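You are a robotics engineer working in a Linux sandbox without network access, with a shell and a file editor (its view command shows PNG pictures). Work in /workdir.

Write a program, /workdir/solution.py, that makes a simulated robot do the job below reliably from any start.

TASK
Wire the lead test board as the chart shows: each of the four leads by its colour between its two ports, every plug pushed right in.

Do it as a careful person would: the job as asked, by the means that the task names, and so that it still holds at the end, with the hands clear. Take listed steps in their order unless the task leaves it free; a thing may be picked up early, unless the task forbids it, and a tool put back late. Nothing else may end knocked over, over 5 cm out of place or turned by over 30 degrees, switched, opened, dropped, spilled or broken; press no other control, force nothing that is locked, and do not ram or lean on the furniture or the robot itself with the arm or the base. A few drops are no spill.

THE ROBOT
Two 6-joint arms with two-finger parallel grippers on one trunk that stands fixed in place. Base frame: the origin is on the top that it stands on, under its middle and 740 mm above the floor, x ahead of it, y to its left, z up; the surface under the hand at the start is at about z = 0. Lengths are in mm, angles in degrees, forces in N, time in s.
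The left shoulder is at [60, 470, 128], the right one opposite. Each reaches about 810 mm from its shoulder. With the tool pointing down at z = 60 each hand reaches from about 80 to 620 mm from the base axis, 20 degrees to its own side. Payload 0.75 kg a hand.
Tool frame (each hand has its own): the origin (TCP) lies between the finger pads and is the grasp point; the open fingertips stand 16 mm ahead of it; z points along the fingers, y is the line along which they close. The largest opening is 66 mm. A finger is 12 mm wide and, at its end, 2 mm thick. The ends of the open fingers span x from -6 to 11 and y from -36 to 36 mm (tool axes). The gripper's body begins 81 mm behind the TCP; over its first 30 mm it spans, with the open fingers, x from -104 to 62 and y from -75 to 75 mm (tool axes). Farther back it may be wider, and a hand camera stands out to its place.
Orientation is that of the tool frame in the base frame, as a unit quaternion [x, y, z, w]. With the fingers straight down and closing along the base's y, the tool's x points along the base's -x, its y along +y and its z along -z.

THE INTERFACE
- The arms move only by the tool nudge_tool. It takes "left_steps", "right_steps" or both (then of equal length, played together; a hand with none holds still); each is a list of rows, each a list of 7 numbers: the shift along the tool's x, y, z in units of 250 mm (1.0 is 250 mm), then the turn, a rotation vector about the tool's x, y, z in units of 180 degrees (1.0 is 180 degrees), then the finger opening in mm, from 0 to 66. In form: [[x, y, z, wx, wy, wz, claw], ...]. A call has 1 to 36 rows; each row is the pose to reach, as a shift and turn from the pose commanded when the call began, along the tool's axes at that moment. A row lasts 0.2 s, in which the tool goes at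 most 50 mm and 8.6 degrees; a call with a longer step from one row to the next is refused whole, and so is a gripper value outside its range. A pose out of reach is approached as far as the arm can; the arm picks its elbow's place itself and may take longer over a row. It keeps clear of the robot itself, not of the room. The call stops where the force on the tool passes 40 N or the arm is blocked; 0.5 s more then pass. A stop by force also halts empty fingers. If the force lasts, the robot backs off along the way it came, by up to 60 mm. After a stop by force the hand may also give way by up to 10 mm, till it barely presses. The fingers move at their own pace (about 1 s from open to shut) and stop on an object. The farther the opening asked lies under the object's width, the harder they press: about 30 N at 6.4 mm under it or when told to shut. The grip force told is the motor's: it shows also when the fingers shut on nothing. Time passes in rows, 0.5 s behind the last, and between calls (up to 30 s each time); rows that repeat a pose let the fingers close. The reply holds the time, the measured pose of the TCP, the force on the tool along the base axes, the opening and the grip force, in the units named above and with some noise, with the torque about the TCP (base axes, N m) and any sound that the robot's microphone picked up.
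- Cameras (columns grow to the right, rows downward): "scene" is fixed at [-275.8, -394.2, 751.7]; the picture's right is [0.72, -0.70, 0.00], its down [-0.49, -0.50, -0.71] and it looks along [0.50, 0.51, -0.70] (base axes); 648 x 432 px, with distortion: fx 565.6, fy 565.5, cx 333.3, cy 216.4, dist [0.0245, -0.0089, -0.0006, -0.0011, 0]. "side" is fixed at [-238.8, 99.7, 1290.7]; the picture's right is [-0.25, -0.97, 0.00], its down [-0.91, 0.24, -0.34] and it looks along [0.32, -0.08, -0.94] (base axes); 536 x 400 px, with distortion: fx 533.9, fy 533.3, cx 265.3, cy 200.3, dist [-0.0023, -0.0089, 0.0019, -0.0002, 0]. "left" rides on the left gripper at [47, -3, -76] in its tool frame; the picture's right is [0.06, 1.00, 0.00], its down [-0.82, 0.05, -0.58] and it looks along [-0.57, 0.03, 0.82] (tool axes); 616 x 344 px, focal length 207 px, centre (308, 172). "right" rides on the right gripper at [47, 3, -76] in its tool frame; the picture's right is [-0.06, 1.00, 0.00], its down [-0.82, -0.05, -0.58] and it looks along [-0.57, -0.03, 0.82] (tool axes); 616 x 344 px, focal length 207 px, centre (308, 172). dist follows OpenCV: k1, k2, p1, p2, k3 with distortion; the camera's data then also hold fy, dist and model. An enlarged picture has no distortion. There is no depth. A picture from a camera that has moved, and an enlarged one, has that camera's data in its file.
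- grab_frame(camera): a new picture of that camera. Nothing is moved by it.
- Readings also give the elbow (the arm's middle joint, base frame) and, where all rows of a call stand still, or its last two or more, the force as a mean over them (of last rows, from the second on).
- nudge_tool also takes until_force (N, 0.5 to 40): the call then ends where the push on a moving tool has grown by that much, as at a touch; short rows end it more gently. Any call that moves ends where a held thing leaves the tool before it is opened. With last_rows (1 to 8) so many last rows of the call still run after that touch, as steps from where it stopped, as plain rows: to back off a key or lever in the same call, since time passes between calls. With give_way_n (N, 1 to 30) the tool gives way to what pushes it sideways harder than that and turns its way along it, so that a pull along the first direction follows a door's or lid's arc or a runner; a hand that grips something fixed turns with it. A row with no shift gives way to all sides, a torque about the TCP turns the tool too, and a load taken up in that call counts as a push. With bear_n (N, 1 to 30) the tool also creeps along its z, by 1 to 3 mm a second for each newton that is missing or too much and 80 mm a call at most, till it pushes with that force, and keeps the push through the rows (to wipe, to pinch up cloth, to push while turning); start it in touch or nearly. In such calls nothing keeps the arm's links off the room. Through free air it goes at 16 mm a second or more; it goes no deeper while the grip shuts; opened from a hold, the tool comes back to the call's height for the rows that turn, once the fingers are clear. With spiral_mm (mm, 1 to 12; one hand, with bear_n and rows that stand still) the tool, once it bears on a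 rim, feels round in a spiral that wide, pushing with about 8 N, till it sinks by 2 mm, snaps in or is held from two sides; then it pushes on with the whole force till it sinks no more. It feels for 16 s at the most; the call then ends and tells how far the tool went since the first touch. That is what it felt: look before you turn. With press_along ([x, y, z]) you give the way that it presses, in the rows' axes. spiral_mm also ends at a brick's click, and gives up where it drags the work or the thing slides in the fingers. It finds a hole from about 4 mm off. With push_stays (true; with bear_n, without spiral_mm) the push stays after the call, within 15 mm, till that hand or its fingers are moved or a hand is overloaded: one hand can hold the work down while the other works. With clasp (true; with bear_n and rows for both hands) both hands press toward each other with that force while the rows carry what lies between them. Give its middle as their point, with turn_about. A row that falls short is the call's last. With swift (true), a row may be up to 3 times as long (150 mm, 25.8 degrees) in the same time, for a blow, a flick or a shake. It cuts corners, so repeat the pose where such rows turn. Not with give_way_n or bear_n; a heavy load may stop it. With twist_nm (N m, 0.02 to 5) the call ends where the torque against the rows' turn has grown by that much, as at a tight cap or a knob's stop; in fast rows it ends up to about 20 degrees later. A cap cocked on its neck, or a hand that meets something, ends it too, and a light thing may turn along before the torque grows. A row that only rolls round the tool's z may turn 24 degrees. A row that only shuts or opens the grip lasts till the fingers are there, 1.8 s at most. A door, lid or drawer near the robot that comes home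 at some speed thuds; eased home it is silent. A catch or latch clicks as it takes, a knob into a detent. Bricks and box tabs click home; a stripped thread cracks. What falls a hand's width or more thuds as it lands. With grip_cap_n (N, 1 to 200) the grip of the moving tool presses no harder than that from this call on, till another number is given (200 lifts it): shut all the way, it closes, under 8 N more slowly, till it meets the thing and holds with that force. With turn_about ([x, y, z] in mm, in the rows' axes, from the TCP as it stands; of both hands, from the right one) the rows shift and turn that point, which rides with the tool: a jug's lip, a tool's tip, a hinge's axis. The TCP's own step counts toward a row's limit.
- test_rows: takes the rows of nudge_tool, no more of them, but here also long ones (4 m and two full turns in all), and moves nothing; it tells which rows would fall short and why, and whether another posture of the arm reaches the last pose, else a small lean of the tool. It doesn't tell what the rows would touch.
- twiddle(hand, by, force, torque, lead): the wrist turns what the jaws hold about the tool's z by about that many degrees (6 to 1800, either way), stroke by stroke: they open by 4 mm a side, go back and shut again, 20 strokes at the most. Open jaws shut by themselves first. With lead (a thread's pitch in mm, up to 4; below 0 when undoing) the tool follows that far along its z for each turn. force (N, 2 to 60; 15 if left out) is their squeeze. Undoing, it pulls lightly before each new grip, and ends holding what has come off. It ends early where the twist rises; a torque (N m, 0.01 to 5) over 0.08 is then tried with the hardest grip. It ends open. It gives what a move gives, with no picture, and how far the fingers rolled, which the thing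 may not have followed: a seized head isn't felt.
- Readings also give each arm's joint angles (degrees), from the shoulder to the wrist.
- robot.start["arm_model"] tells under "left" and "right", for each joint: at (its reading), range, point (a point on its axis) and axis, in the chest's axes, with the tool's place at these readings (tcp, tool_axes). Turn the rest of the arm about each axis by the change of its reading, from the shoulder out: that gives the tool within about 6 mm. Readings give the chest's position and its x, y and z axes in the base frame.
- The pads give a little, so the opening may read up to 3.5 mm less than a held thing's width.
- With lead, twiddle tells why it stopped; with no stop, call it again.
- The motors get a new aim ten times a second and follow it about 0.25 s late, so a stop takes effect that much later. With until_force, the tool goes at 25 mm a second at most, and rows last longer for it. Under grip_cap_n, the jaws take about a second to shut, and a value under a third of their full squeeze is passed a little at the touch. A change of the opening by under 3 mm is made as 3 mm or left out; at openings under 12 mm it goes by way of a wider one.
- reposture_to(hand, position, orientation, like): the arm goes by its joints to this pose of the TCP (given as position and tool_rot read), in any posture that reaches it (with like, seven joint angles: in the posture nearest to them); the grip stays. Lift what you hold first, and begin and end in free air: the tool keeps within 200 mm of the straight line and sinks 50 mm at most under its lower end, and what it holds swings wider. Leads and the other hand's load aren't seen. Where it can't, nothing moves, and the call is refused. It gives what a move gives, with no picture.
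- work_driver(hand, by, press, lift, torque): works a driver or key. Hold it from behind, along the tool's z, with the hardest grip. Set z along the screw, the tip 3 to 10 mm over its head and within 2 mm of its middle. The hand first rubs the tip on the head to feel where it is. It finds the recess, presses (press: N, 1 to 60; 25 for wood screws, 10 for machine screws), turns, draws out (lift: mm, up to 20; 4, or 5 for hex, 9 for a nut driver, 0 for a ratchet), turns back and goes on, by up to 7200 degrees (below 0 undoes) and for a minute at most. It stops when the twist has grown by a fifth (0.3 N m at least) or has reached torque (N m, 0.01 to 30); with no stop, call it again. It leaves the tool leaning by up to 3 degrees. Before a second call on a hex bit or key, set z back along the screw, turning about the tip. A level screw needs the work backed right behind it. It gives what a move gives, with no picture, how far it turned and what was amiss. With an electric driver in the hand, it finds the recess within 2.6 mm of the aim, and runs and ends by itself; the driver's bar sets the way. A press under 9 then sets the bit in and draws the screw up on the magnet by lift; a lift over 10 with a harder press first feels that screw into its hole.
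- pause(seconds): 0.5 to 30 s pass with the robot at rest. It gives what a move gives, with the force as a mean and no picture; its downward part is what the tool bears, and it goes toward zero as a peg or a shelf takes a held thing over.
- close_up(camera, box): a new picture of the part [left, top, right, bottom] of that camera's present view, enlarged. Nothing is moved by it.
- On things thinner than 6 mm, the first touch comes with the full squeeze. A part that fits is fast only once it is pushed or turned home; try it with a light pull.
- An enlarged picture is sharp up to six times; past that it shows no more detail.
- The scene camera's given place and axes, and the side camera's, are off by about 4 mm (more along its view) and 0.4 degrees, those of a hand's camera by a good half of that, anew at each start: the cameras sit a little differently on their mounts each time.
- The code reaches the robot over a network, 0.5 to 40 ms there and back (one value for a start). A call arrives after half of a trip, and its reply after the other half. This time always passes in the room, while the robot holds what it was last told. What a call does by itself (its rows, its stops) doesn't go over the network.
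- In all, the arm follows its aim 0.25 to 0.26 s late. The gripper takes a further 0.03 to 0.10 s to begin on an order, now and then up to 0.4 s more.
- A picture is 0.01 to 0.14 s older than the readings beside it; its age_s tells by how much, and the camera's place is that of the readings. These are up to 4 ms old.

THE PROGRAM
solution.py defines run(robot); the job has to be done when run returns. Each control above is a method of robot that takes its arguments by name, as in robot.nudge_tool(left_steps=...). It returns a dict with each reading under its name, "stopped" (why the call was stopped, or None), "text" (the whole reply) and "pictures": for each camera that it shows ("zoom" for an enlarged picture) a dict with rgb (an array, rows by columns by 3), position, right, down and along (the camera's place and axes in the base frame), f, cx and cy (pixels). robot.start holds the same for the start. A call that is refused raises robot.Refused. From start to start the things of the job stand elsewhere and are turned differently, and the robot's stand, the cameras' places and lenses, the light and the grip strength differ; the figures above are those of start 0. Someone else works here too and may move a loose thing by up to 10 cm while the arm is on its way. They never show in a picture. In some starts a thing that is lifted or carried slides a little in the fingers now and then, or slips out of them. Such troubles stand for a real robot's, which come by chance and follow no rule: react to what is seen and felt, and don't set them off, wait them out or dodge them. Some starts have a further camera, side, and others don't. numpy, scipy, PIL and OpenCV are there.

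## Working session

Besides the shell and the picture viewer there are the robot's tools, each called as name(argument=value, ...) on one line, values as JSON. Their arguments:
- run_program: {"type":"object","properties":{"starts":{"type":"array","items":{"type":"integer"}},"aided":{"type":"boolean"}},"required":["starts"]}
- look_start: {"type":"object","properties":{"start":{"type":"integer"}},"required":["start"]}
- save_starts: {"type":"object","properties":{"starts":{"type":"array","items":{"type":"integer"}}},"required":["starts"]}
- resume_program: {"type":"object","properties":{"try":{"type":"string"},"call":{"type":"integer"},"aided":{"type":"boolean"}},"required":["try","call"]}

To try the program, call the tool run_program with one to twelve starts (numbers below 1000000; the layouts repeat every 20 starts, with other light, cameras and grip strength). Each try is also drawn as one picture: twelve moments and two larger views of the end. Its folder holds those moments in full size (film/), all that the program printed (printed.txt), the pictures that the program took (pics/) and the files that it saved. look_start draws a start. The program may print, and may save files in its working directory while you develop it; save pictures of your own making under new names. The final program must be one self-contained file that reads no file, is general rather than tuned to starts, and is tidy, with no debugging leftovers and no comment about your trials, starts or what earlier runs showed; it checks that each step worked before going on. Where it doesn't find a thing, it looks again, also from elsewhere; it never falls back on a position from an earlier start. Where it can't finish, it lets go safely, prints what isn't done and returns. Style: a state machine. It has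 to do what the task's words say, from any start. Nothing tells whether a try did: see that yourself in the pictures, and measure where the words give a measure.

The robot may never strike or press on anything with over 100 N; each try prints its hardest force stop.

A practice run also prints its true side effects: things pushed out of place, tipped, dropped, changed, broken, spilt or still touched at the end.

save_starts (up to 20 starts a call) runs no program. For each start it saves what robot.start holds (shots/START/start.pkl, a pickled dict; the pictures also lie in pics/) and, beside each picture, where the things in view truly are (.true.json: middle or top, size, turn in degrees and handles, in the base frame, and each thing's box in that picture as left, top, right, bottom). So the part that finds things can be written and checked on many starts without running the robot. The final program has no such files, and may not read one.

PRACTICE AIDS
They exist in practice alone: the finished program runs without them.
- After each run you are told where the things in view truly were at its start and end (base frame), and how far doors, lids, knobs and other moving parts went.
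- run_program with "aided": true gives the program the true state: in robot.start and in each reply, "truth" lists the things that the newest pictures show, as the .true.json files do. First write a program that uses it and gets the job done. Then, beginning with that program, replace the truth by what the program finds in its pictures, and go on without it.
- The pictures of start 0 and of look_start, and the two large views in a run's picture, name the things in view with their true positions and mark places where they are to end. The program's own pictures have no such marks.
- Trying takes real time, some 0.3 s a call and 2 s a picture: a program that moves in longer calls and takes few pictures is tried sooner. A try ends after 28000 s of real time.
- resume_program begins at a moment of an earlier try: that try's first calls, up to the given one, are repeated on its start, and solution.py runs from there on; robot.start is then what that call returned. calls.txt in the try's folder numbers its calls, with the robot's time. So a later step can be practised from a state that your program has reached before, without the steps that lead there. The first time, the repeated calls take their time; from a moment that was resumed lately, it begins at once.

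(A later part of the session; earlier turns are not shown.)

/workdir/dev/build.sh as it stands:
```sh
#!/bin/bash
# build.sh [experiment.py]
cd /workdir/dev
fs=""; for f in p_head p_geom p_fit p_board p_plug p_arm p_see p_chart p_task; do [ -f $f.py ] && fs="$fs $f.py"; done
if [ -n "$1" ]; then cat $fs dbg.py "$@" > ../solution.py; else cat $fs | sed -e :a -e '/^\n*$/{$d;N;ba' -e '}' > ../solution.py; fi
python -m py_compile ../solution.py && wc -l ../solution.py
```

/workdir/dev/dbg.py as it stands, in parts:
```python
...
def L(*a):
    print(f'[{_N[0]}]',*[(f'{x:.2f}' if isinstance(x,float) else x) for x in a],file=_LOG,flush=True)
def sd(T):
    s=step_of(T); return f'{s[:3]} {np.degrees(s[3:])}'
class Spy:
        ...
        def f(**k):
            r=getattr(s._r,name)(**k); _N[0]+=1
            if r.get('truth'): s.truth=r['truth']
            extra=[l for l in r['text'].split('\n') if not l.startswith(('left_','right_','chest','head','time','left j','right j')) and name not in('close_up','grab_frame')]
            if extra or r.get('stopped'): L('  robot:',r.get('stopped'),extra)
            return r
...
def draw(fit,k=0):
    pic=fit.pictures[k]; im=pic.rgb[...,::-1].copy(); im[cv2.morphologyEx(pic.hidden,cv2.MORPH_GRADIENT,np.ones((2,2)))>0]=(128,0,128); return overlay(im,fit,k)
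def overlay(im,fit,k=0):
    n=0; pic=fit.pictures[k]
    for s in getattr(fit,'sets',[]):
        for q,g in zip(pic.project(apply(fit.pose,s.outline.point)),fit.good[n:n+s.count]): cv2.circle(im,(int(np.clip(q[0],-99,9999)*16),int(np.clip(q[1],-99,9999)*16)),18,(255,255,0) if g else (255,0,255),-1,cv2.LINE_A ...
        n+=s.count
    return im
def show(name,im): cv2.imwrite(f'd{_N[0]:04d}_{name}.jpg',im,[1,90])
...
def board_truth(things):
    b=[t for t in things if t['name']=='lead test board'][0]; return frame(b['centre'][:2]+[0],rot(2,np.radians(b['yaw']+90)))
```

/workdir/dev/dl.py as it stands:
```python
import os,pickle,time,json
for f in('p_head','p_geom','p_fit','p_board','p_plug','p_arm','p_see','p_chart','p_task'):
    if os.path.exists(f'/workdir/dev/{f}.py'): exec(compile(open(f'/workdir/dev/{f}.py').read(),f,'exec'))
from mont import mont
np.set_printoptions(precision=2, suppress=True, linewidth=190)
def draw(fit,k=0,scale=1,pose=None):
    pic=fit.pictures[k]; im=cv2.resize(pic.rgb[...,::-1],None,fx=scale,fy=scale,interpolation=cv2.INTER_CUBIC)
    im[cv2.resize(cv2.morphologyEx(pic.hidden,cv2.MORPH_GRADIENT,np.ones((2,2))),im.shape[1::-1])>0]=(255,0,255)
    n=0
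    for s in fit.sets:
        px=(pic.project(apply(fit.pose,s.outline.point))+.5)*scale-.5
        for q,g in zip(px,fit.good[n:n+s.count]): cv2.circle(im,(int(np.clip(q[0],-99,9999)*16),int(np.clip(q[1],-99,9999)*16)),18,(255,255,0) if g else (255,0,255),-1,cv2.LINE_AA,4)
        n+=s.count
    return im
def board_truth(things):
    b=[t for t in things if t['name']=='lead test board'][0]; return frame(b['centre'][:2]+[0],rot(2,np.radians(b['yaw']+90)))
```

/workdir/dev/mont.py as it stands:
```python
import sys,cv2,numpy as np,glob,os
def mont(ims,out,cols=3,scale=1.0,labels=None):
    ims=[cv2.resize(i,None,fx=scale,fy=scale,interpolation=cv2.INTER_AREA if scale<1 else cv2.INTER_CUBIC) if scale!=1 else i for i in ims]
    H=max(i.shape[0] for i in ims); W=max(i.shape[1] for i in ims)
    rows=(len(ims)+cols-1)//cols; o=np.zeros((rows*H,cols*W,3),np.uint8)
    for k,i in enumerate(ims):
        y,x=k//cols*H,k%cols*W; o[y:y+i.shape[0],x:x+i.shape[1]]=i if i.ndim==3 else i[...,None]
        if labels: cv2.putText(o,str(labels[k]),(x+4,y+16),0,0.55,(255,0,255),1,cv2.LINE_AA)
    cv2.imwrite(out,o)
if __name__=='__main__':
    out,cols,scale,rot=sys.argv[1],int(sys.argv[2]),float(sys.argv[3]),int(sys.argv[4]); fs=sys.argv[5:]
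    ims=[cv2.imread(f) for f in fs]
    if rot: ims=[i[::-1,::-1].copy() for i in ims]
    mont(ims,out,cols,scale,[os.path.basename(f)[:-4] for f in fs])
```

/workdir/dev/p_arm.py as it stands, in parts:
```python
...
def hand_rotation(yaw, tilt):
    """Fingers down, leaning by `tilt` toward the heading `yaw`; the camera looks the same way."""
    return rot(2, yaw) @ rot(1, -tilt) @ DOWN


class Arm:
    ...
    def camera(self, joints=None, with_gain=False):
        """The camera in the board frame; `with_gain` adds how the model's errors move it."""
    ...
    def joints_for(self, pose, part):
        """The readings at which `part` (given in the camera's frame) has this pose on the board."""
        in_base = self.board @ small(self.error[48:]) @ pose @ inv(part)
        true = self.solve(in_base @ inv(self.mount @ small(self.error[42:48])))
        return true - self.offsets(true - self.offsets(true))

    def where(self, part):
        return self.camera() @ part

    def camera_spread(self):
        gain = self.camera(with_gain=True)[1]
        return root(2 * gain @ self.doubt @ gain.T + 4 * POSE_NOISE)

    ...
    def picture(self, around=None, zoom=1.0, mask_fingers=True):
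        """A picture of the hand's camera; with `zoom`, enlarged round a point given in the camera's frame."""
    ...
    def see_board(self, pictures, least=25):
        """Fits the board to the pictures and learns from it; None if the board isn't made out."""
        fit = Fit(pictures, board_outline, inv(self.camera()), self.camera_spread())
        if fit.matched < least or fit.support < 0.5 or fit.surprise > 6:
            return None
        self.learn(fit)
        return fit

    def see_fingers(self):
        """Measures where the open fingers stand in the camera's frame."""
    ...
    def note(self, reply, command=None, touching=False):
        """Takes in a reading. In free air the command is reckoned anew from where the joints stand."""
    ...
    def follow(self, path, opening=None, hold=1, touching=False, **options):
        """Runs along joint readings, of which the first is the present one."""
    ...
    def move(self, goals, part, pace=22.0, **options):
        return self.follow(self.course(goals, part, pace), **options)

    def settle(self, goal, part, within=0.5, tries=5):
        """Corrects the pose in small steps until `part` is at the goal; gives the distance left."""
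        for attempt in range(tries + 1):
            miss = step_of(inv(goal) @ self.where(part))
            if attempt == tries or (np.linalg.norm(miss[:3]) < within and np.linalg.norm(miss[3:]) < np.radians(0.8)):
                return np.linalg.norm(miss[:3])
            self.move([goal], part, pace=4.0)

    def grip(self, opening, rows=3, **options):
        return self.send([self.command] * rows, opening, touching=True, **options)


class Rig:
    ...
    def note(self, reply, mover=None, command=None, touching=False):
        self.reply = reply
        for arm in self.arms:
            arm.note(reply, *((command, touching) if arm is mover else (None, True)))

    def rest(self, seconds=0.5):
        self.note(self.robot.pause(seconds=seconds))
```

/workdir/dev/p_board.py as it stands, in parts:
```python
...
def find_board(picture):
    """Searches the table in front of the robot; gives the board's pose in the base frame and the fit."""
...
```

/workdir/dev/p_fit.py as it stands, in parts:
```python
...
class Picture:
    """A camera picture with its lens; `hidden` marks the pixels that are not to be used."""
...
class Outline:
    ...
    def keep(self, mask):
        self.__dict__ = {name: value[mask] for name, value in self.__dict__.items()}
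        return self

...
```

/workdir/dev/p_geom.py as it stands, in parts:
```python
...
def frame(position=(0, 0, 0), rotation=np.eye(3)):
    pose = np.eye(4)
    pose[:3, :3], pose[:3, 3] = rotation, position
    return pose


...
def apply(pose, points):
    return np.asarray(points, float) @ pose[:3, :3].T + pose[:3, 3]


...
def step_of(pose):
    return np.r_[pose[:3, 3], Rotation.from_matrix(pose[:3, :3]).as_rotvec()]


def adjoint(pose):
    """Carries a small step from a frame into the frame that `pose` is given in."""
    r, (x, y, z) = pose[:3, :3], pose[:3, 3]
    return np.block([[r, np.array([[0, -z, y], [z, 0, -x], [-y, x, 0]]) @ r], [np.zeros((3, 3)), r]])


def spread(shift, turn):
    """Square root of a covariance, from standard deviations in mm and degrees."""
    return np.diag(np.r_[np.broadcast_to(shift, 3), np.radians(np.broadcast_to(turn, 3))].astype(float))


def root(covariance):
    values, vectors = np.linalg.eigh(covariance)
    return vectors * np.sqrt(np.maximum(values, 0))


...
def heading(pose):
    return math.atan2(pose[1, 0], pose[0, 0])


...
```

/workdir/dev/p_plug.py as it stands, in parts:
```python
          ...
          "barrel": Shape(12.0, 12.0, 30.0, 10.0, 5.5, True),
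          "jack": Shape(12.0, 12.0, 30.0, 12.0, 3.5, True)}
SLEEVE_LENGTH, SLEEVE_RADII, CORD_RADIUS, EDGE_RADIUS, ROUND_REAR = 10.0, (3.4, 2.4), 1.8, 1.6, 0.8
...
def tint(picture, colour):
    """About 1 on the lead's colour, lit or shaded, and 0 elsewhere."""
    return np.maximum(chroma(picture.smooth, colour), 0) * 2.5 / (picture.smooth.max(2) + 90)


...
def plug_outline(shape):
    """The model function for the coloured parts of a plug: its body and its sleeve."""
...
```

View /workdir/v/a.png

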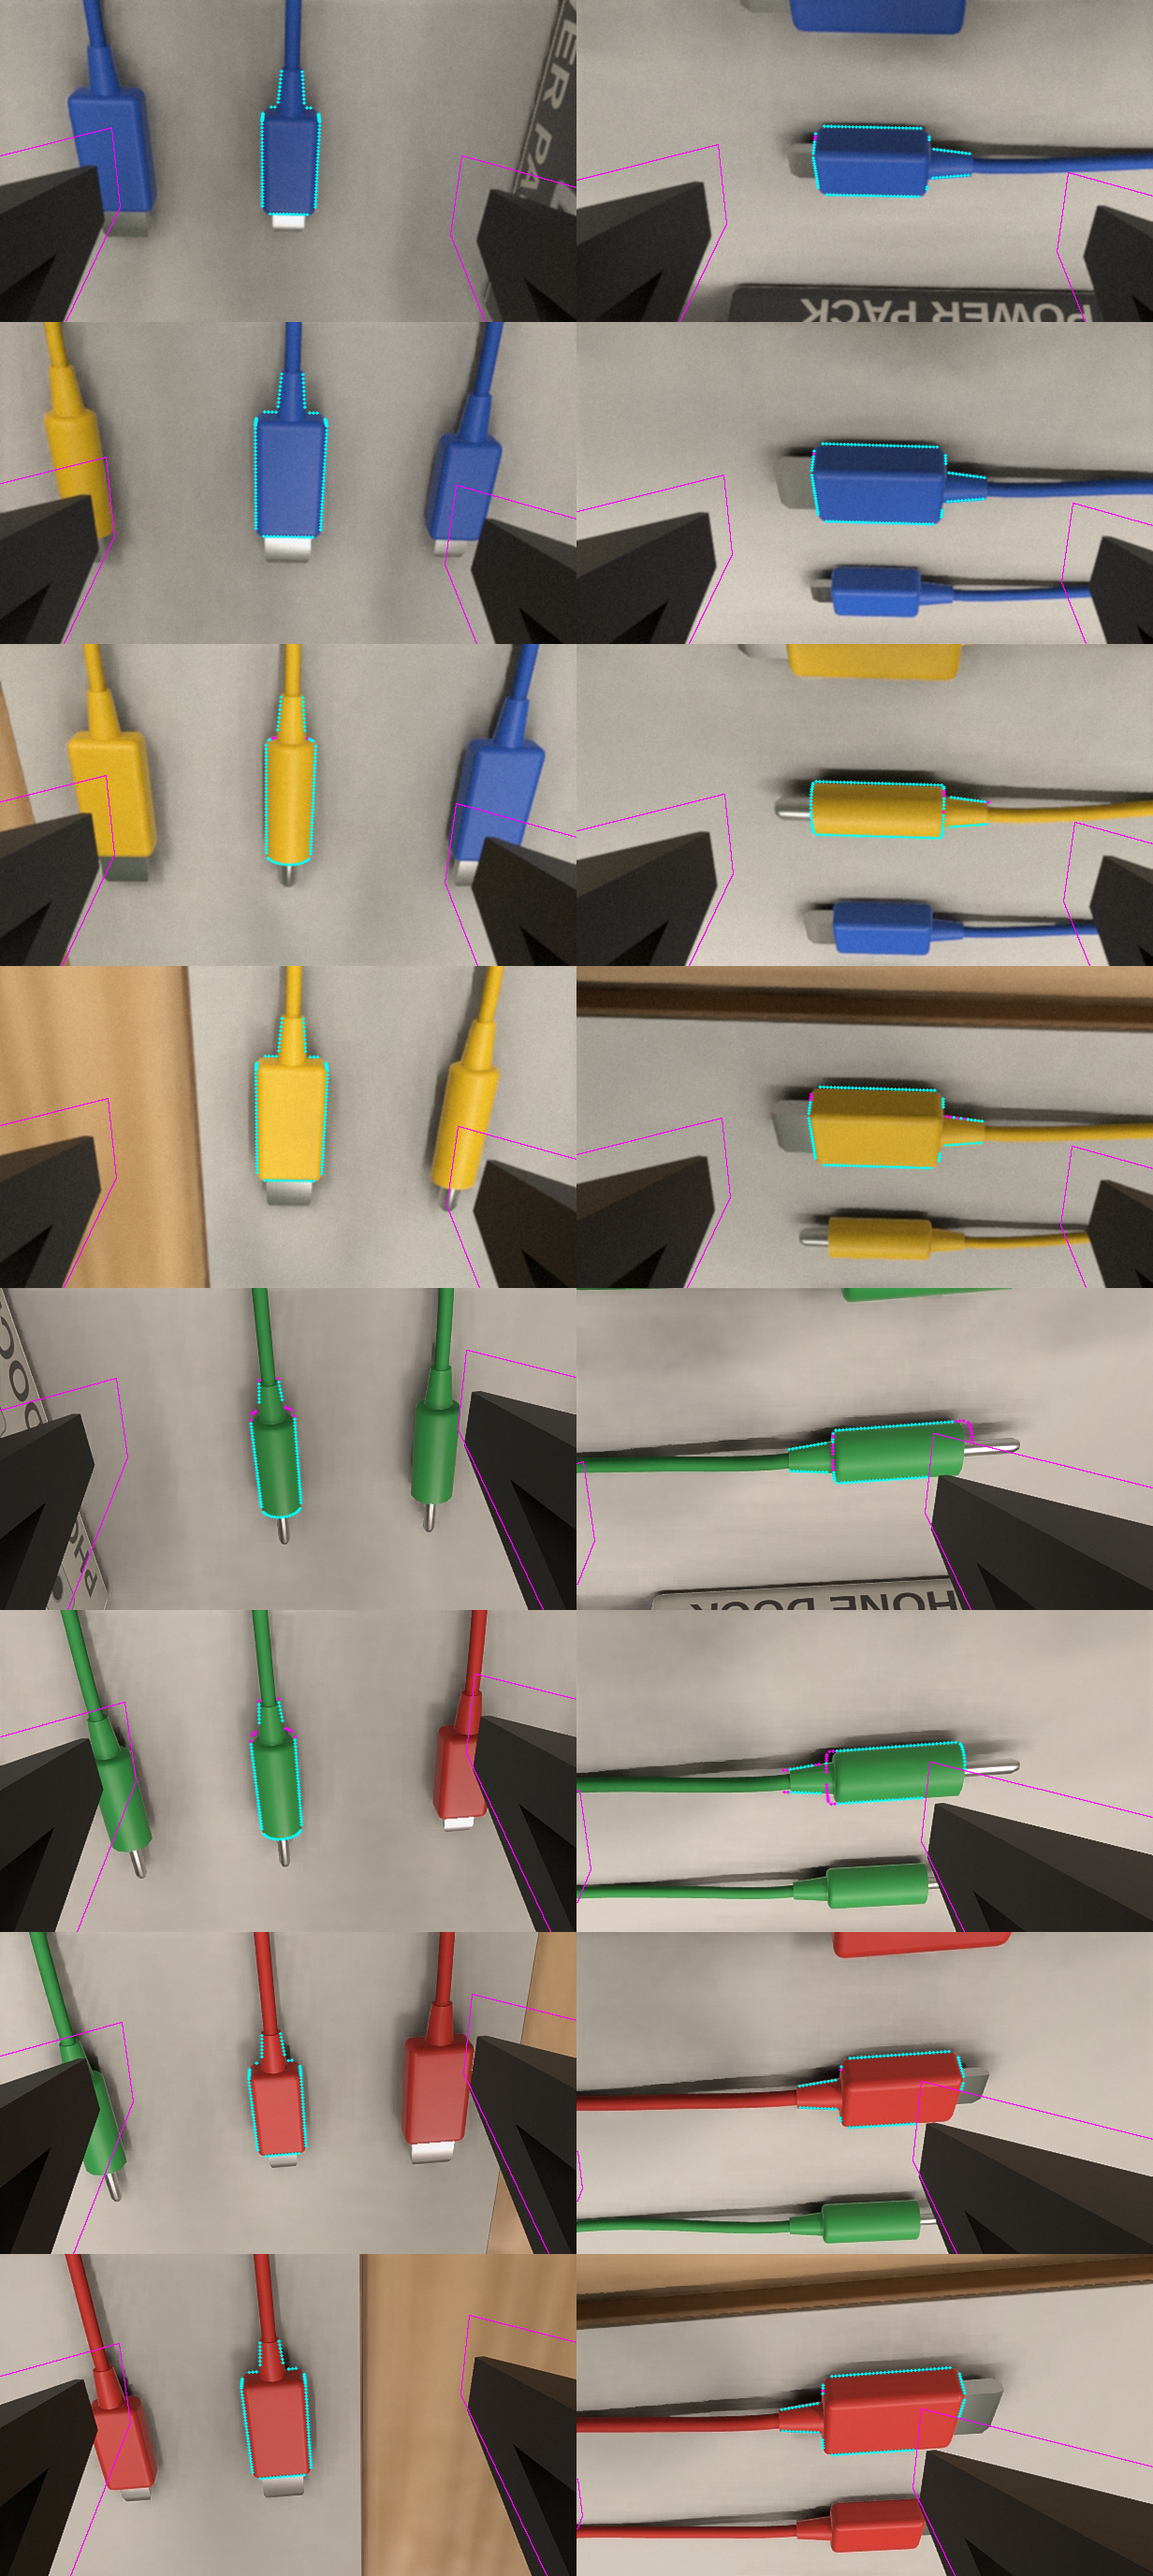

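```bash
cd /workdir/dev; sed -i 's/Shape(12.0, 12.0, 30.0, 12.0, 3.5, True)/Shape(12.0, 12.0, 28.0, 14.0, 3.5, True)/' p_plug.py
cat > x1.py <<'E'
def hp(x,y,z,yaw=0,tilt=20): return frame((x,y,z),hand_rotation(np.radians(yaw),np.radians(tilt)))
def run(robot):
    robot=Spy(robot)
    board,fit=find_board(Picture(robot.start['pictures']['scene']))
    L('board',sd(inv(board_truth(robot.truth))@board))
    rig=Rig(robot,board); l,r=rig.arms
    for a,s in ((l,1),(r,-1)):
        L('fingers',a.see_fingers(),sd(a.mount@a.hand))
        for g in (hp(-70,s*150,150),hp(-50,s*110,90,-s*15),hp(-40,s*100,80,-s*55,25),hp(-20,s*170,70,s*10)):
            a.move([g],a.hand); f=a.see_board([a.picture()]); 
            L(a.side,sd(inv(g)@a.where(a.hand)),f and (f.matched,f.support,f.surprise))
            if f: show('cal',draw(f))
        a.move([hp(-70,s*250,150)],a.hand)
    # look at the left gripper with the right camera
    for k,(gl,gr) in enumerate(((hp(-60,60,80,0,0),hp(-60,-170,150,90,55)),(hp(-60,60,80,-90,0),hp(-60,-170,150,90,55)))):
        l.move([gl],l.hand); r.move([gr],r.hand)
        for op in (66,25):
            l.grip(op,6)
            p=r.picture(); keep('grip',rgb=p.rgb,T=inv(r.camera())@l.where(l.hand),f=p.focal,c=p.centre)
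        l.grip(66,4)
E
./build.sh x1.py
```

```text
771 ../solution.py
```

run_program(starts=[4], aided=true)

```text
start 4: the program ran to its end; ended at 51 s after 34 calls; force stops 0; side effects: none; picture: runs/007_start4/film.png
truly, at the start (base frame, mm): red lead middle [252.0, -243.0, 10.0]; red wide plug middle [233.0, -99.0, 13.0], turned -1.0 degrees; red narrow plug middle [277.0, -100.0, 13.0], turned -1.0 degrees; yellow lead middle [261.0, 185.0, 10.0]; yellow wide plug middle [236.0, 42.0, 13.0], turned 179.0 degrees; yellow barrel plug middle [280.0, 40.0, 14.0], turned 179.0 degrees; blue lead middle [358.0, 182.0, 10.0]; blue wide plug middle [332.0, 39.0, 13.0], turned 179.0 degrees; blue narrow plug middle [376.0, 38.0, 13.0], turned 179.0 degrees; green lead middle [348.0, -245.0, 10.0]; green jack plug middle [329.0, -98.0, 14.0], turned -1.0 degrees; green jack plug middle [373.0, -99.0, 14.0], turned -1.0 degrees; lead test board middle [365.0, -32.0, 69.0], turned -91.0 degrees; wiring chart middle [645.0, -35.0, 133.0], turned -90.0 degrees
truly, at the end (base frame, mm): red lead middle [252.0, -243.0, 10.0]; red wide plug middle [233.0, -99.0, 13.0], turned -1.0 degrees; red narrow plug middle [277.0, -100.0, 13.0], turned -1.0 degrees; yellow lead middle [261.0, 185.0, 10.0]; yellow wide plug middle [236.0, 42.0, 13.0], turned 179.0 degrees; yellow barrel plug middle [280.0, 40.0, 14.0], turned 179.0 degrees; blue lead middle [358.0, 182.0, 10.0]; blue wide plug middle [332.0, 39.0, 13.0], turned 179.0 degrees; blue narrow plug middle [376.0, 38.0, 13.0], turned 179.0 degrees; green lead middle [348.0, -245.0, 10.0]; green jack plug middle [329.0, -98.0, 14.0], turned -1.0 degrees; green jack plug middle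 [373.0, -99.0, 14.0], turned -1.0 degrees; lead test board middle [365.0, -32.0, 69.0], turned -91.0 degrees; wiring chart middle [645.0, -35.0, 133.0], turned -90.0 degrees
```

```bash
cd /workdir/runs/007_start4; cat log.txt; ls; cd /workdir/dev; cat > g1.py <<'E'
from dl import *
import glob
ims=[]
for fn in sorted(glob.glob('../runs/007_start4/k*grip.pkl')):
    d=pickle.load(open(fn,'rb')); im=cv2.resize(d['rgb'][...,::-1],None,fx=2,fy=2,interpolation=cv2.INTER_CUBIC)
    def P(p):
        q=apply(d['T'],p); return tuple(int(v) for v in (q[:2]/q[2]*d['f']+d['c']+.5)*2)
    for z in(-60,-81,-111):
        for a,b in(((-104,0,z),(62,0,z)),((0,-75,z),(0,75,z))): cv2.line(im,P(a),P(b),(0,255,255),1)
        for v in range(-100,101,20):
            cv2.circle(im,P((v,0,z)),2,(0,0,255),-1); cv2.circle(im,P((0,v,z)),2,(0,255,0),-1)
    ims.append(im[::-1,::-1][:, 250:1000].copy())
mont(ims,'../v/a.png',2,1)
E
python g1.py
```

```text
[0] board [-3.55  0.17  0.  ] [ 0.    0.   -0.28]
[1] fingers True [ 1.87 -3.19 -1.93] [-0.01  0.01  0.03]
[3] left [-0.33  6.37  4.24] [-2.02 -0.64  2.2 ] (148, 0.961038961038961, 0.7287470265875249)
[5] left [-0.7  -0.52 -0.34] [ 0.38 -0.28 -0.34] (134, 0.8933333333333333, 0.6959111015056607)
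[7] left [-2.88 -0.63  1.28] [ 0.26  0.2  -0.45] (167, 0.8520408163265306, 1.13483411600124)
[9] left [-0.86 -1.45  1.06] [-0.02 -0.09  0.11] (156, 0.975, 0.608912868026726)
[11] fingers True [ 1.3  -1.39 -1.24] [ 0.04  0.   -0.09]
[13] right [ 1.9  -4.32  1.98] [0.5  2.32 5.14] (113, 0.9262295081967213, 1.3643413248972902)
[15] right [-1.37  0.9   0.7 ] [-0.16 -0.32 -0.3 ] (87, 0.8285714285714286, 0.8085928520969045)
[17] right [-1.8  -0.6  -2.58] [-0.21 -0.04  0.13] (205, 0.9070796460176991, 0.8248454956795644)
[19] right [ 1.87 -0.65  3.09] [ 0.53  0.19 -0.01] (96, 0.8888888888888888, 0.8393178721855368)
calls.txt
d0003_cal.jpg
d0005_cal.jpg
d0007_cal.jpg
d0009_cal.jpg
d0013_cal.jpg
d0015_cal.jpg
d0017_cal.jpg
d0019_cal.jpg
film
film.png
k0024_grip.pkl
k0026_grip.pkl
k0031_grip.pkl
k0033_grip.pkl
log.txt
pics
printed.txt
solution.py
```

View /workdir/v/a.png

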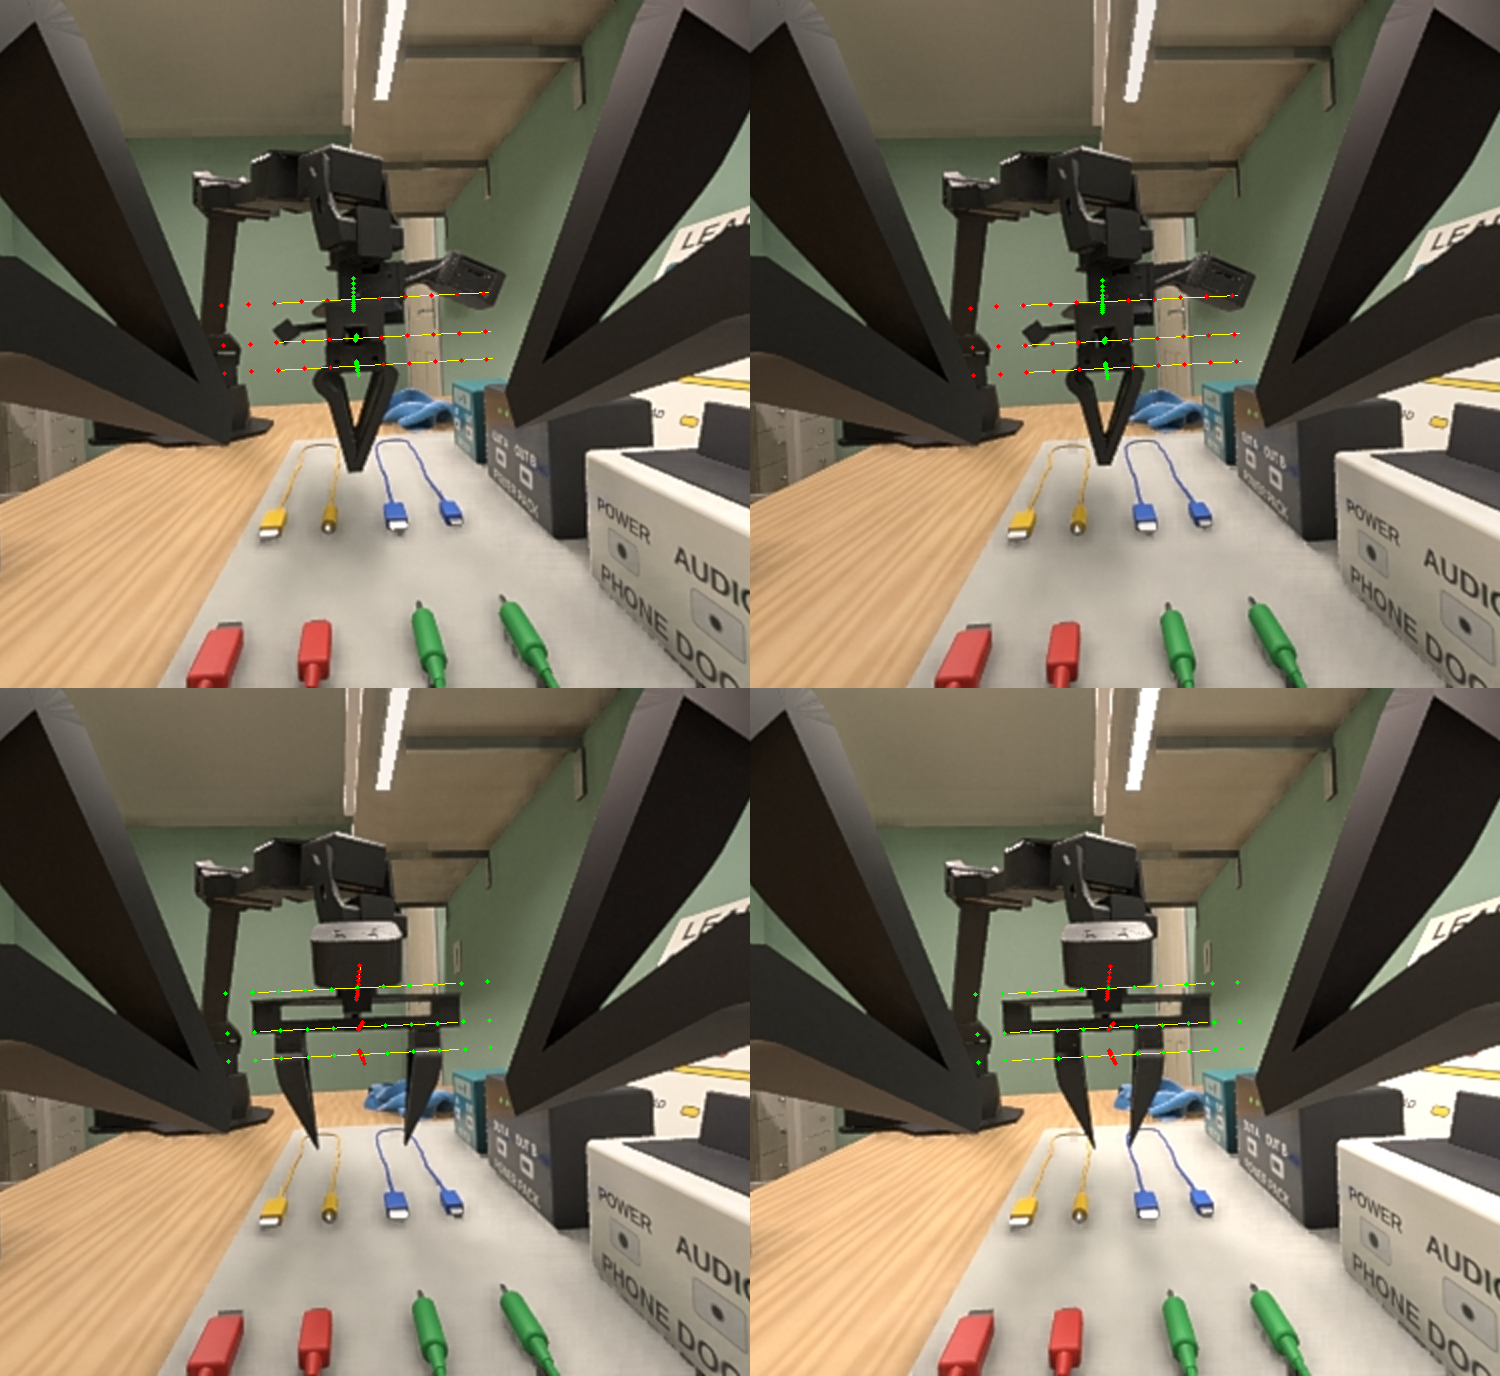

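```bash
cd /workdir/dev; cat > xl.py <<'E'
def hp(x,y,z,yaw=0,tilt=20): return frame((x,y,z),hand_rotation(np.radians(yaw),np.radians(tilt)))
def up(T,dz): return frame((0,0,dz))@T
def grasp_pose(S,tilt,roll=0,gap=1.0):
    R=rot(0,np.radians(roll))@hand_rotation(0,np.radians(tilt))
    return frame(np.array([-S.body/2-6,0,-S.height/2+gap+abs(math.sin(np.radians(roll)))*(S.width/2+4)])-R@[FINGER_NEAR,0,FINGER_END],R)
def setup(robot,sides=(0,1)):
    board,fit=find_board(Picture(robot.start['pictures']['scene']))
    rig=Rig(robot,board)
    for a,s in zip(rig.arms,(1,-1)):
        a.see_fingers()
        for g in (hp(-70,s*150,150),hp(-50,s*110,90,-s*15),hp(-40,s*100,80,-s*55,25),hp(-20,s*170,70,s*10)):
            a.move([g],a.hand); f=a.see_board([a.picture()])
        a.move([hp(-70,s*280,150)],a.hand)
    return rig
def see_plug(a,col,S,P,sp,zoom=4,name='plug'):
    G=inv(a.camera())@P; pic=a.picture(apply(G,[-S.body/2,0,0]),zoom)
    B=root((lambda m:m@m.T)(np.c_[adjoint(G)@sp,a.camera_spread()]))
    f=Fit([pic],plug_outline(S),G,B,[tint(pic,col)]); show(name,draw(f)); Q=a.camera()@f.pose
    L(name,Q[:3,3],np.degrees(step_of(inv(P)@Q)[3:]),f.matched,f.support); return Q,f
def flat(Q,S): return frame((*Q[:2,3],8+S.height/2),rot(2,heading(Q)))
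def pick(a,col,S,P,tilt=20,roll=0):
    g=grasp_pose(S,tilt,roll)
    a.move([up(a.where(a.hand),max(0,110-a.where(a.hand)[2,3])),up(P@g,70),up(P@g,30)],a.hand,opening=S.width+22)
    f=a.see_board([a.picture()]); L('board',f and (f.matched,f.support,f.surprise))
    Q,f=see_plug(a,col,S,P,spread((4,4,.3),(1,1,4))); P=flat(Q,S)
    a.move([up(P@g,10)],a.hand,pace=8,opening=S.width+12); a.settle(up(P@g,10),a.hand,1.0,2)
    f=a.see_board([a.picture()]); L('board',f and (f.matched,f.support,f.surprise))
    Q,f=see_plug(a,col,S,P,spread((1,1,.3),(1,1,2))); P=flat(Q,S)
    a.move([P@g],a.hand,pace=3); L('at',sd(inv(P)@a.where(a.hand)@inv(g))); a.settle(P@g,a.hand,.6,2); L('at',sd(inv(P)@a.where(a.hand)@inv(g)))
    Q,f=see_plug(a,col,S,P,spread((1,1,.3),(1,1,2))); L('in hand',sd(inv(a.hand@inv(g))@f.pose))
    a.grip(0,6); L('grip',a.width,a.rig.reply[a.side+'_grip_force'])
    held=see_held(a,col,S,a.hand@inv(g),g)
    a.move([up(a.where(held),45)],held,pace=10)
    return see_held(a,col,S,held,g),g
def see_held(a,col,S,held,g,pic=None):
    pic=pic or a.picture(apply(held,[-S.body/2+4,0,0]),4)
    f=Fit([pic],plug_outline(S),held,adjoint(held)@frame_spread(S),[tint(pic,col)]); show('held',draw(f)); keep('held',pic=pic.rgb,f=pic.focal,c=pic.centre,hand=a.hand,w=a.width,held=f.pose)
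    L('held',sd(inv(a.hand@inv(g))@f.pose),f.matched,f.support,np.sqrt(np.diag(adjoint(inv(f.pose))@f.covariance@adjoint(inv(f.pose)).T))*[1,1,1,57,57,57],a.width); return f.pose
def frame_spread(S): return adjoint(frame((-S.body/2,0,0)))@spread((1.5,.7,1.5),(2,3,2))
E
cat > x2.py <<'E'
def insert(a,col,S,port,held,g):
    seat=frame((FACE_X,port.y,PORT_Z))
    def back(d): return frame((-d-S.tip,0,0))@seat
    a.move([up(back(40),20),back(14)],held)
    for d in (14,4,2):
        a.settle(back(d),held,.4,4)
        pics=[a.picture(),a.picture(apply(held,[-4,0,0]),4)]
        f=a.see_board(pics); L('board',f and (f.matched,f.support,f.surprise))
        held=see_held(a,col,S,held,g,pics[1])
        if f: show('port',overlay(draw(f,0),f,1)*0+cv2.cvtColor(pics[1].rgb,cv2.COLOR_RGB2BGR)); show('portw',draw(f,0)); L('tip rel',sd(inv(back(d))@inv(f.pose)@held),'model',sd(inv(back(d))@a.where(held)))
    a.settle(back(2),held,.3,4)
    c0=a.command.copy(); q0=a.joints.copy(); P0=a.where(held)
    for k in range(1,12):
        q=a.joints_for(frame((2.5*k,0,0))@P0,held); 
        a.follow([a.joints,q],touching=True)
        L('push',2.5*k,sd(inv(seat)@a.where(held)),np.array(a.rig.reply[a.side+'_force']),a.width)
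        pic=a.picture(apply(held,[-4,0,0]),4); show('push',pic.rgb[...,::-1])
        if (2.5*k-(a.where(held)[0,3]-P0[0,3]))>9: break
    a.grip(S.width+10,5); show('open',a.picture(apply(held,[-4,0,0]),4).rgb[...,::-1]); a.rig.rest(); 
    a.note(a.rig.reply); L('opened',sd(inv(seat)@a.where(held)))
    a.move([frame((-8,0,25))@a.where(a.hand),frame((-20,0,60))@a.where(a.hand)],a.hand,pace=8)
    show('after',a.picture(apply(inv(a.camera()),seat[:3,3]),3).rgb[...,::-1])
def run(robot):
    robot=Spy(robot); rig=setup(robot); l,r=rig.arms
    S=SHAPES['wide']; held,g=pick(l,'blue',S,frame((-34,55,13),rot(2,-np.pi/2)))
    insert(l,'blue',S,PORTS[3],held,g)
    l.move([hp(-70,280,150)],l.hand)
    S=SHAPES['jack']; held,g=pick(r,'green',S,frame((10,-55,14),rot(2,np.pi/2)))
    insert(r,'green',S,PORTS[5],held,g)
E
./build.sh xl.py x2.py
```

```text
819 ../solution.py
```

run_program(starts=[4], aided=true)

```text
start 4: the program ran to its end; ended at 126 s after 138 calls; force stops 0; side effects: none; picture: runs/008_start4/film.png
truly, at the start (base frame, mm): red lead middle [252.0, -243.0, 10.0]; red wide plug middle [233.0, -99.0, 13.0], turned -1.0 degrees; red narrow plug middle [277.0, -100.0, 13.0], turned -1.0 degrees; yellow lead middle [261.0, 185.0, 10.0]; yellow wide plug middle [236.0, 42.0, 13.0], turned 179.0 degrees; yellow barrel plug middle [280.0, 40.0, 14.0], turned 179.0 degrees; blue lead middle [358.0, 182.0, 10.0]; blue wide plug middle [332.0, 39.0, 13.0], turned 179.0 degrees; blue narrow plug middle [376.0, 38.0, 13.0], turned 179.0 degrees; green lead middle [348.0, -245.0, 10.0]; green jack plug middle [329.0, -98.0, 14.0], turned -1.0 degrees; green jack plug middle [373.0, -99.0, 14.0], turned -1.0 degrees; lead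 test board middle [365.0, -32.0, 69.0], turned -91.0 degrees; wiring chart middle [645.0, -35.0, 133.0], turned -90.0 degrees
truly, at the end (base frame, mm): red lead middle [252.0, -243.0, 10.0]; red wide plug middle [233.0, -99.0, 13.0], turned -1.0 degrees; red narrow plug middle [278.0, -100.0, 13.0], turned -1.0 degrees; yellow lead middle [261.0, 185.0, 10.0]; yellow wide plug middle [237.0, 42.0, 13.0], turned 179.0 degrees; yellow barrel plug middle [280.0, 40.0, 14.0], turned 179.0 degrees; blue lead middle [322.0, 145.0, 13.0]; blue wide plug middle [411.0, 30.0, 15.0], turned -119.0 degrees; blue narrow plug middle [377.0, 37.0, 13.0], turned 174.0 degrees; green lead middle [338.0, -238.0, 14.0]; green jack plug middle [330.0, -98.0, 14.0], turned -1.0 degrees; green jack plug middle [415.0, -140.0, 40.0], turned -91.0 degrees; lead test board middle [365.0, -32.0, 69.0], turned -91.0 degrees; wiring chart middle [645.0, -35.0, 133.0], turned -90.0 degrees; blue polishing cloth middle [408.0, 474.0, 18.0], its own corners [[349.0, 547.0, 9.0], [387.0, 465.0, 1.0], [396.0, 419.0, 4.0], [462.0, 554.0, 1.0]], 26% lying open
```

```bash
cd /workdir/runs/008_start4; cat log.txt; ls *.jpg | tr '\n' ' '
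```

```text
[22] board (108, 0.8244274809160306, 0.6837906337478802)
[23] plug [-34.04  54.34  12.12] [-0.14  0.39  0.08] 158 0.99
[27] board (56, 0.875, 0.6155229858678694)
[28] plug [-33.88  54.24  12.36] [-0.16  0.2  -0.01] 158 1.00
[29] at [ 0.45 -1.31  1.43] [-0.13 -0.02  0.17]
[31] at [-0.17  1.    0.23] [ 0.23 -0.01 -0.02]
[32] plug [-34.05  54.15  12.64] [ 0.02  0.08 -0.03] 156 1.00
[32] in hand [ 0.26 -1.17 -0.58] [-0.2   0.09 -0.01]
[33] grip 16.00 24.90
[34] held [0.22 0.13 0.01] [-0.39 -0.32 -0.1 ] 86 0.96 [0.25 0.07 0.17 0.62 0.52 0.19] 16.00
[36] held [ 0.8   0.13 -0.38] [-0.5  -0.69 -0.18] 87 0.97 [0.24 0.07 0.17 0.62 0.52 0.18] 16.00
[42] board (131, 0.8972602739726028, 1.245272536998718)
[42] held [ 0.2  -0.05  0.31] [-0.47 -1.98 -0.63] 72 0.96 [0.27 0.08 0.28 0.73 1.86 0.19] 16.00
[42] tip rel [ 1.3   0.25 -0.47] [ 0.09 -1.59 -0.36] model [ 0.86  0.28 -0.15] [ 0.13 -1.43 -0.34]
[48] board (115, 0.8394160583941606, 0.569995762739676)
[48] held [-0.02 -0.1   0.45] [-0.52 -2.51 -0.73] 70 0.95 [0.28 0.08 0.29 0.76 1.7  0.21] 16.00
[48] tip rel [-1.4   1.82 -1.09] [ 0.29 -0.15 -0.18] model [-1.44  1.97 -1.11] [ 0.33 -0.19 -0.12]
[54] board (89, 0.6180555555555556, 0.5982133795537234)
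[54] held [-0.11 -0.06  0.5 ] [-0.49 -2.68 -0.66] 70 0.93 [0.28 0.08 0.29 0.75 1.71 0.2 ] 16.00
[54] tip rel [-1.07  0.14 -0.18] [-0.11  0.36  0.4 ] model [-1.15  0.04 -0.31] [-0.07  0.43  0.36]
[59] push 2.50 [-11.25  -0.53  -1.32] [-0.02  0.44  0.02] [-8.1 13.1 -1.1] 16.00
[61] push 5.00 [-8.26 -0.64 -0.94] [0.1  0.44 0.05] [-8.6 11.4  0.1] 16.00
[63] push 7.50 [-7.45 -1.19 -0.76] [ 0.    0.45 -0.08] [-9.7 11.5  1.7] 16.00
[65] push 10.00 [-7.51 -1.1  -0.83] [0.21 0.67 0.07] [-15.3  16.1   2.1] 16.00
[67] push 12.50 [-7.36 -1.3  -0.9 ] [0.42 0.92 0.22] [-16.8  16.9   5.4] 16.00
[69] push 15.00 [-7.32 -1.29 -1.08] [0.41 1.15 0.23] [-20.9  20.8   5.7] 16.00
[73] opened [ 2.59 -0.77 -1.23] [-0.26  0.1   0.23]
[78] board (150, 0.847457627118644, 0.6636779000784321)
[79] plug [  9.65 -54.68  14.16] [ 0.01 -0.56 -0.07] 144 1.00
[83] board (120, 0.8108108108108109, 1.543742191535642)
[84] plug [  9.72 -54.68  14.25] [ 0.    0.02 -0.05] 141 1.00
[85] at [-0.82  0.62  0.37] [0.14 0.16 0.08]
[87] at [ 0.46 -0.65  0.47] [-0.18 -0.51  0.1 ]
[88] plug [  9.53 -54.37  14.15] [ 0.01 -0.29  0.1 ] 141 1.00
[88] in hand [-0.15  0.84 -0.32] [0.19 0.22 0.  ]
[89] grip 10.50 24.70
[90] held [ 0.4  -0.02 -0.34] [-0.02 -0.88  0.6 ] 61 0.88 [0.49 0.07 0.31 1.99 1.01 0.2 ] 10.50
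[92] held [ 0.85 -0.06 -0.67] [-0.02 -0.86  0.52] 63 0.90 [0.48 0.07 0.31 1.99 0.99 0.2 ] 10.50
[99] board (43, 0.6323529411764706, 0.6200774023581043)
[99] held [ 0.47 -0.01 -0.36] [-0.02 -0.77  0.61] 55 0.87 [0.5  0.07 0.32 1.99 1.02 0.22] 10.50
[99] tip rel [0.05 2.73 0.2 ] [0.28 0.23 0.56] model [-0.18  2.68  0.43] [0.27 0.23 0.54]
[105] board None
[105] held [ 0.44 -0.09 -0.39] [-0.02 -0.66  0.37] 55 0.89 [0.49 0.06 0.31 1.99 1.   0.22] 10.50
[111] board None
[111] held [ 0.46 -0.12 -0.39] [-0.02 -0.78  0.27] 58 0.91 [0.48 0.06 0.3  1.99 1.01 0.21] 10.50
[116] push 2.50 [-13.35  -0.95  -0.84] [-0.45  0.08 -0.01] [-7.4 -8.4 -1.1] 10.50
[118] push 5.00 [-10.92  -0.36  -0.7 ] [-0.3   0.22 -0.1 ] [-6.9 -5.8  3.6] 10.50
[120] push 7.50 [-10.62  -0.35  -0.6 ] [-0.17  0.23 -0.19] [-11.3  -9.5   3.8] 10.50
[122] push 10.00 [-8.34 -0.26 -0.62] [-0.05  0.23 -0.17] [-10.9  -9.4   1.4] 10.50
[124] push 12.50 [-5.42 -0.47 -0.61] [ 0.    0.12 -0.39] [-10.9  -9.6   1.8] 10.50
[126] push 15.00 [-4.88 -0.3  -0.44] [-0.22  0.23 -0.42] [-14.  -10.6   3.4] 10.50
[128] push 17.50 [-3.74 -0.07 -1.46] [-0.11  0.7  -0.39] [-17.7 -14.1   4.3] 10.50
[130] push 20.00 [-3.64 -0.04 -1.83] [-0.24  0.95 -0.29] [-21.9 -16.4   4.8] 10.50
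[132] push 22.50 [-3.02 -0.03 -2.78] [-0.35  1.17 -0.31] [-24.1 -18.    5.7] 10.50
[136] opened [ 7.37  0.09 -0.29] [-0.09  0.12 -0.14]
d0023_plug.jpg d0028_plug.jpg d0032_plug.jpg d0034_held.jpg d0036_held.jpg d0042_held.jpg d0042_port.jpg d0042_portw.jpg d0048_held.jpg d0048_port.jpg d0048_portw.jpg d0054_held.jpg d0054_port.jpg d0054_portw.jpg d0060_push.jpg d0062_push.jpg d0064_push.jpg d0066_push.jpg d0068_push.jpg d0070_push.jpg d0072_open.jpg d0075_after.jpg d0079_plug.jpg d0084_plug.jpg d0088_plug.jpg d0090_held.jpg d0092_held.jpg d0099_held.jpg d0099_port.jpg d0099_portw.jpg d0105_held.jpg d0111_held.jpg d0117_push.jpg d0119_push.jpg d0121_push.jpg d0123_push.jpg d0125_push.jpg d0127_push.jpg d0129_push.jpg d0131_push.jpg d0133_push.jpg d0135_open.jpg d0138_after.jpg 
```

```bash
cd /workdir/runs/008_start4; python ../../dev/mont.py ../../v/a.png 3 1 1 d0032_plug.jpg d0034_held.jpg d0042_held.jpg d0054_held.jpg d0054_portw.jpg d0062_push.jpg d0070_push.jpg d0072_open.jpg d0075_after.jpg d0090_held.jpg d0099_portw.jpg d0111_held.jpg d0125_push.jpg d0133_push.jpg d0138_after.jpg
```

```text
(no output)
```

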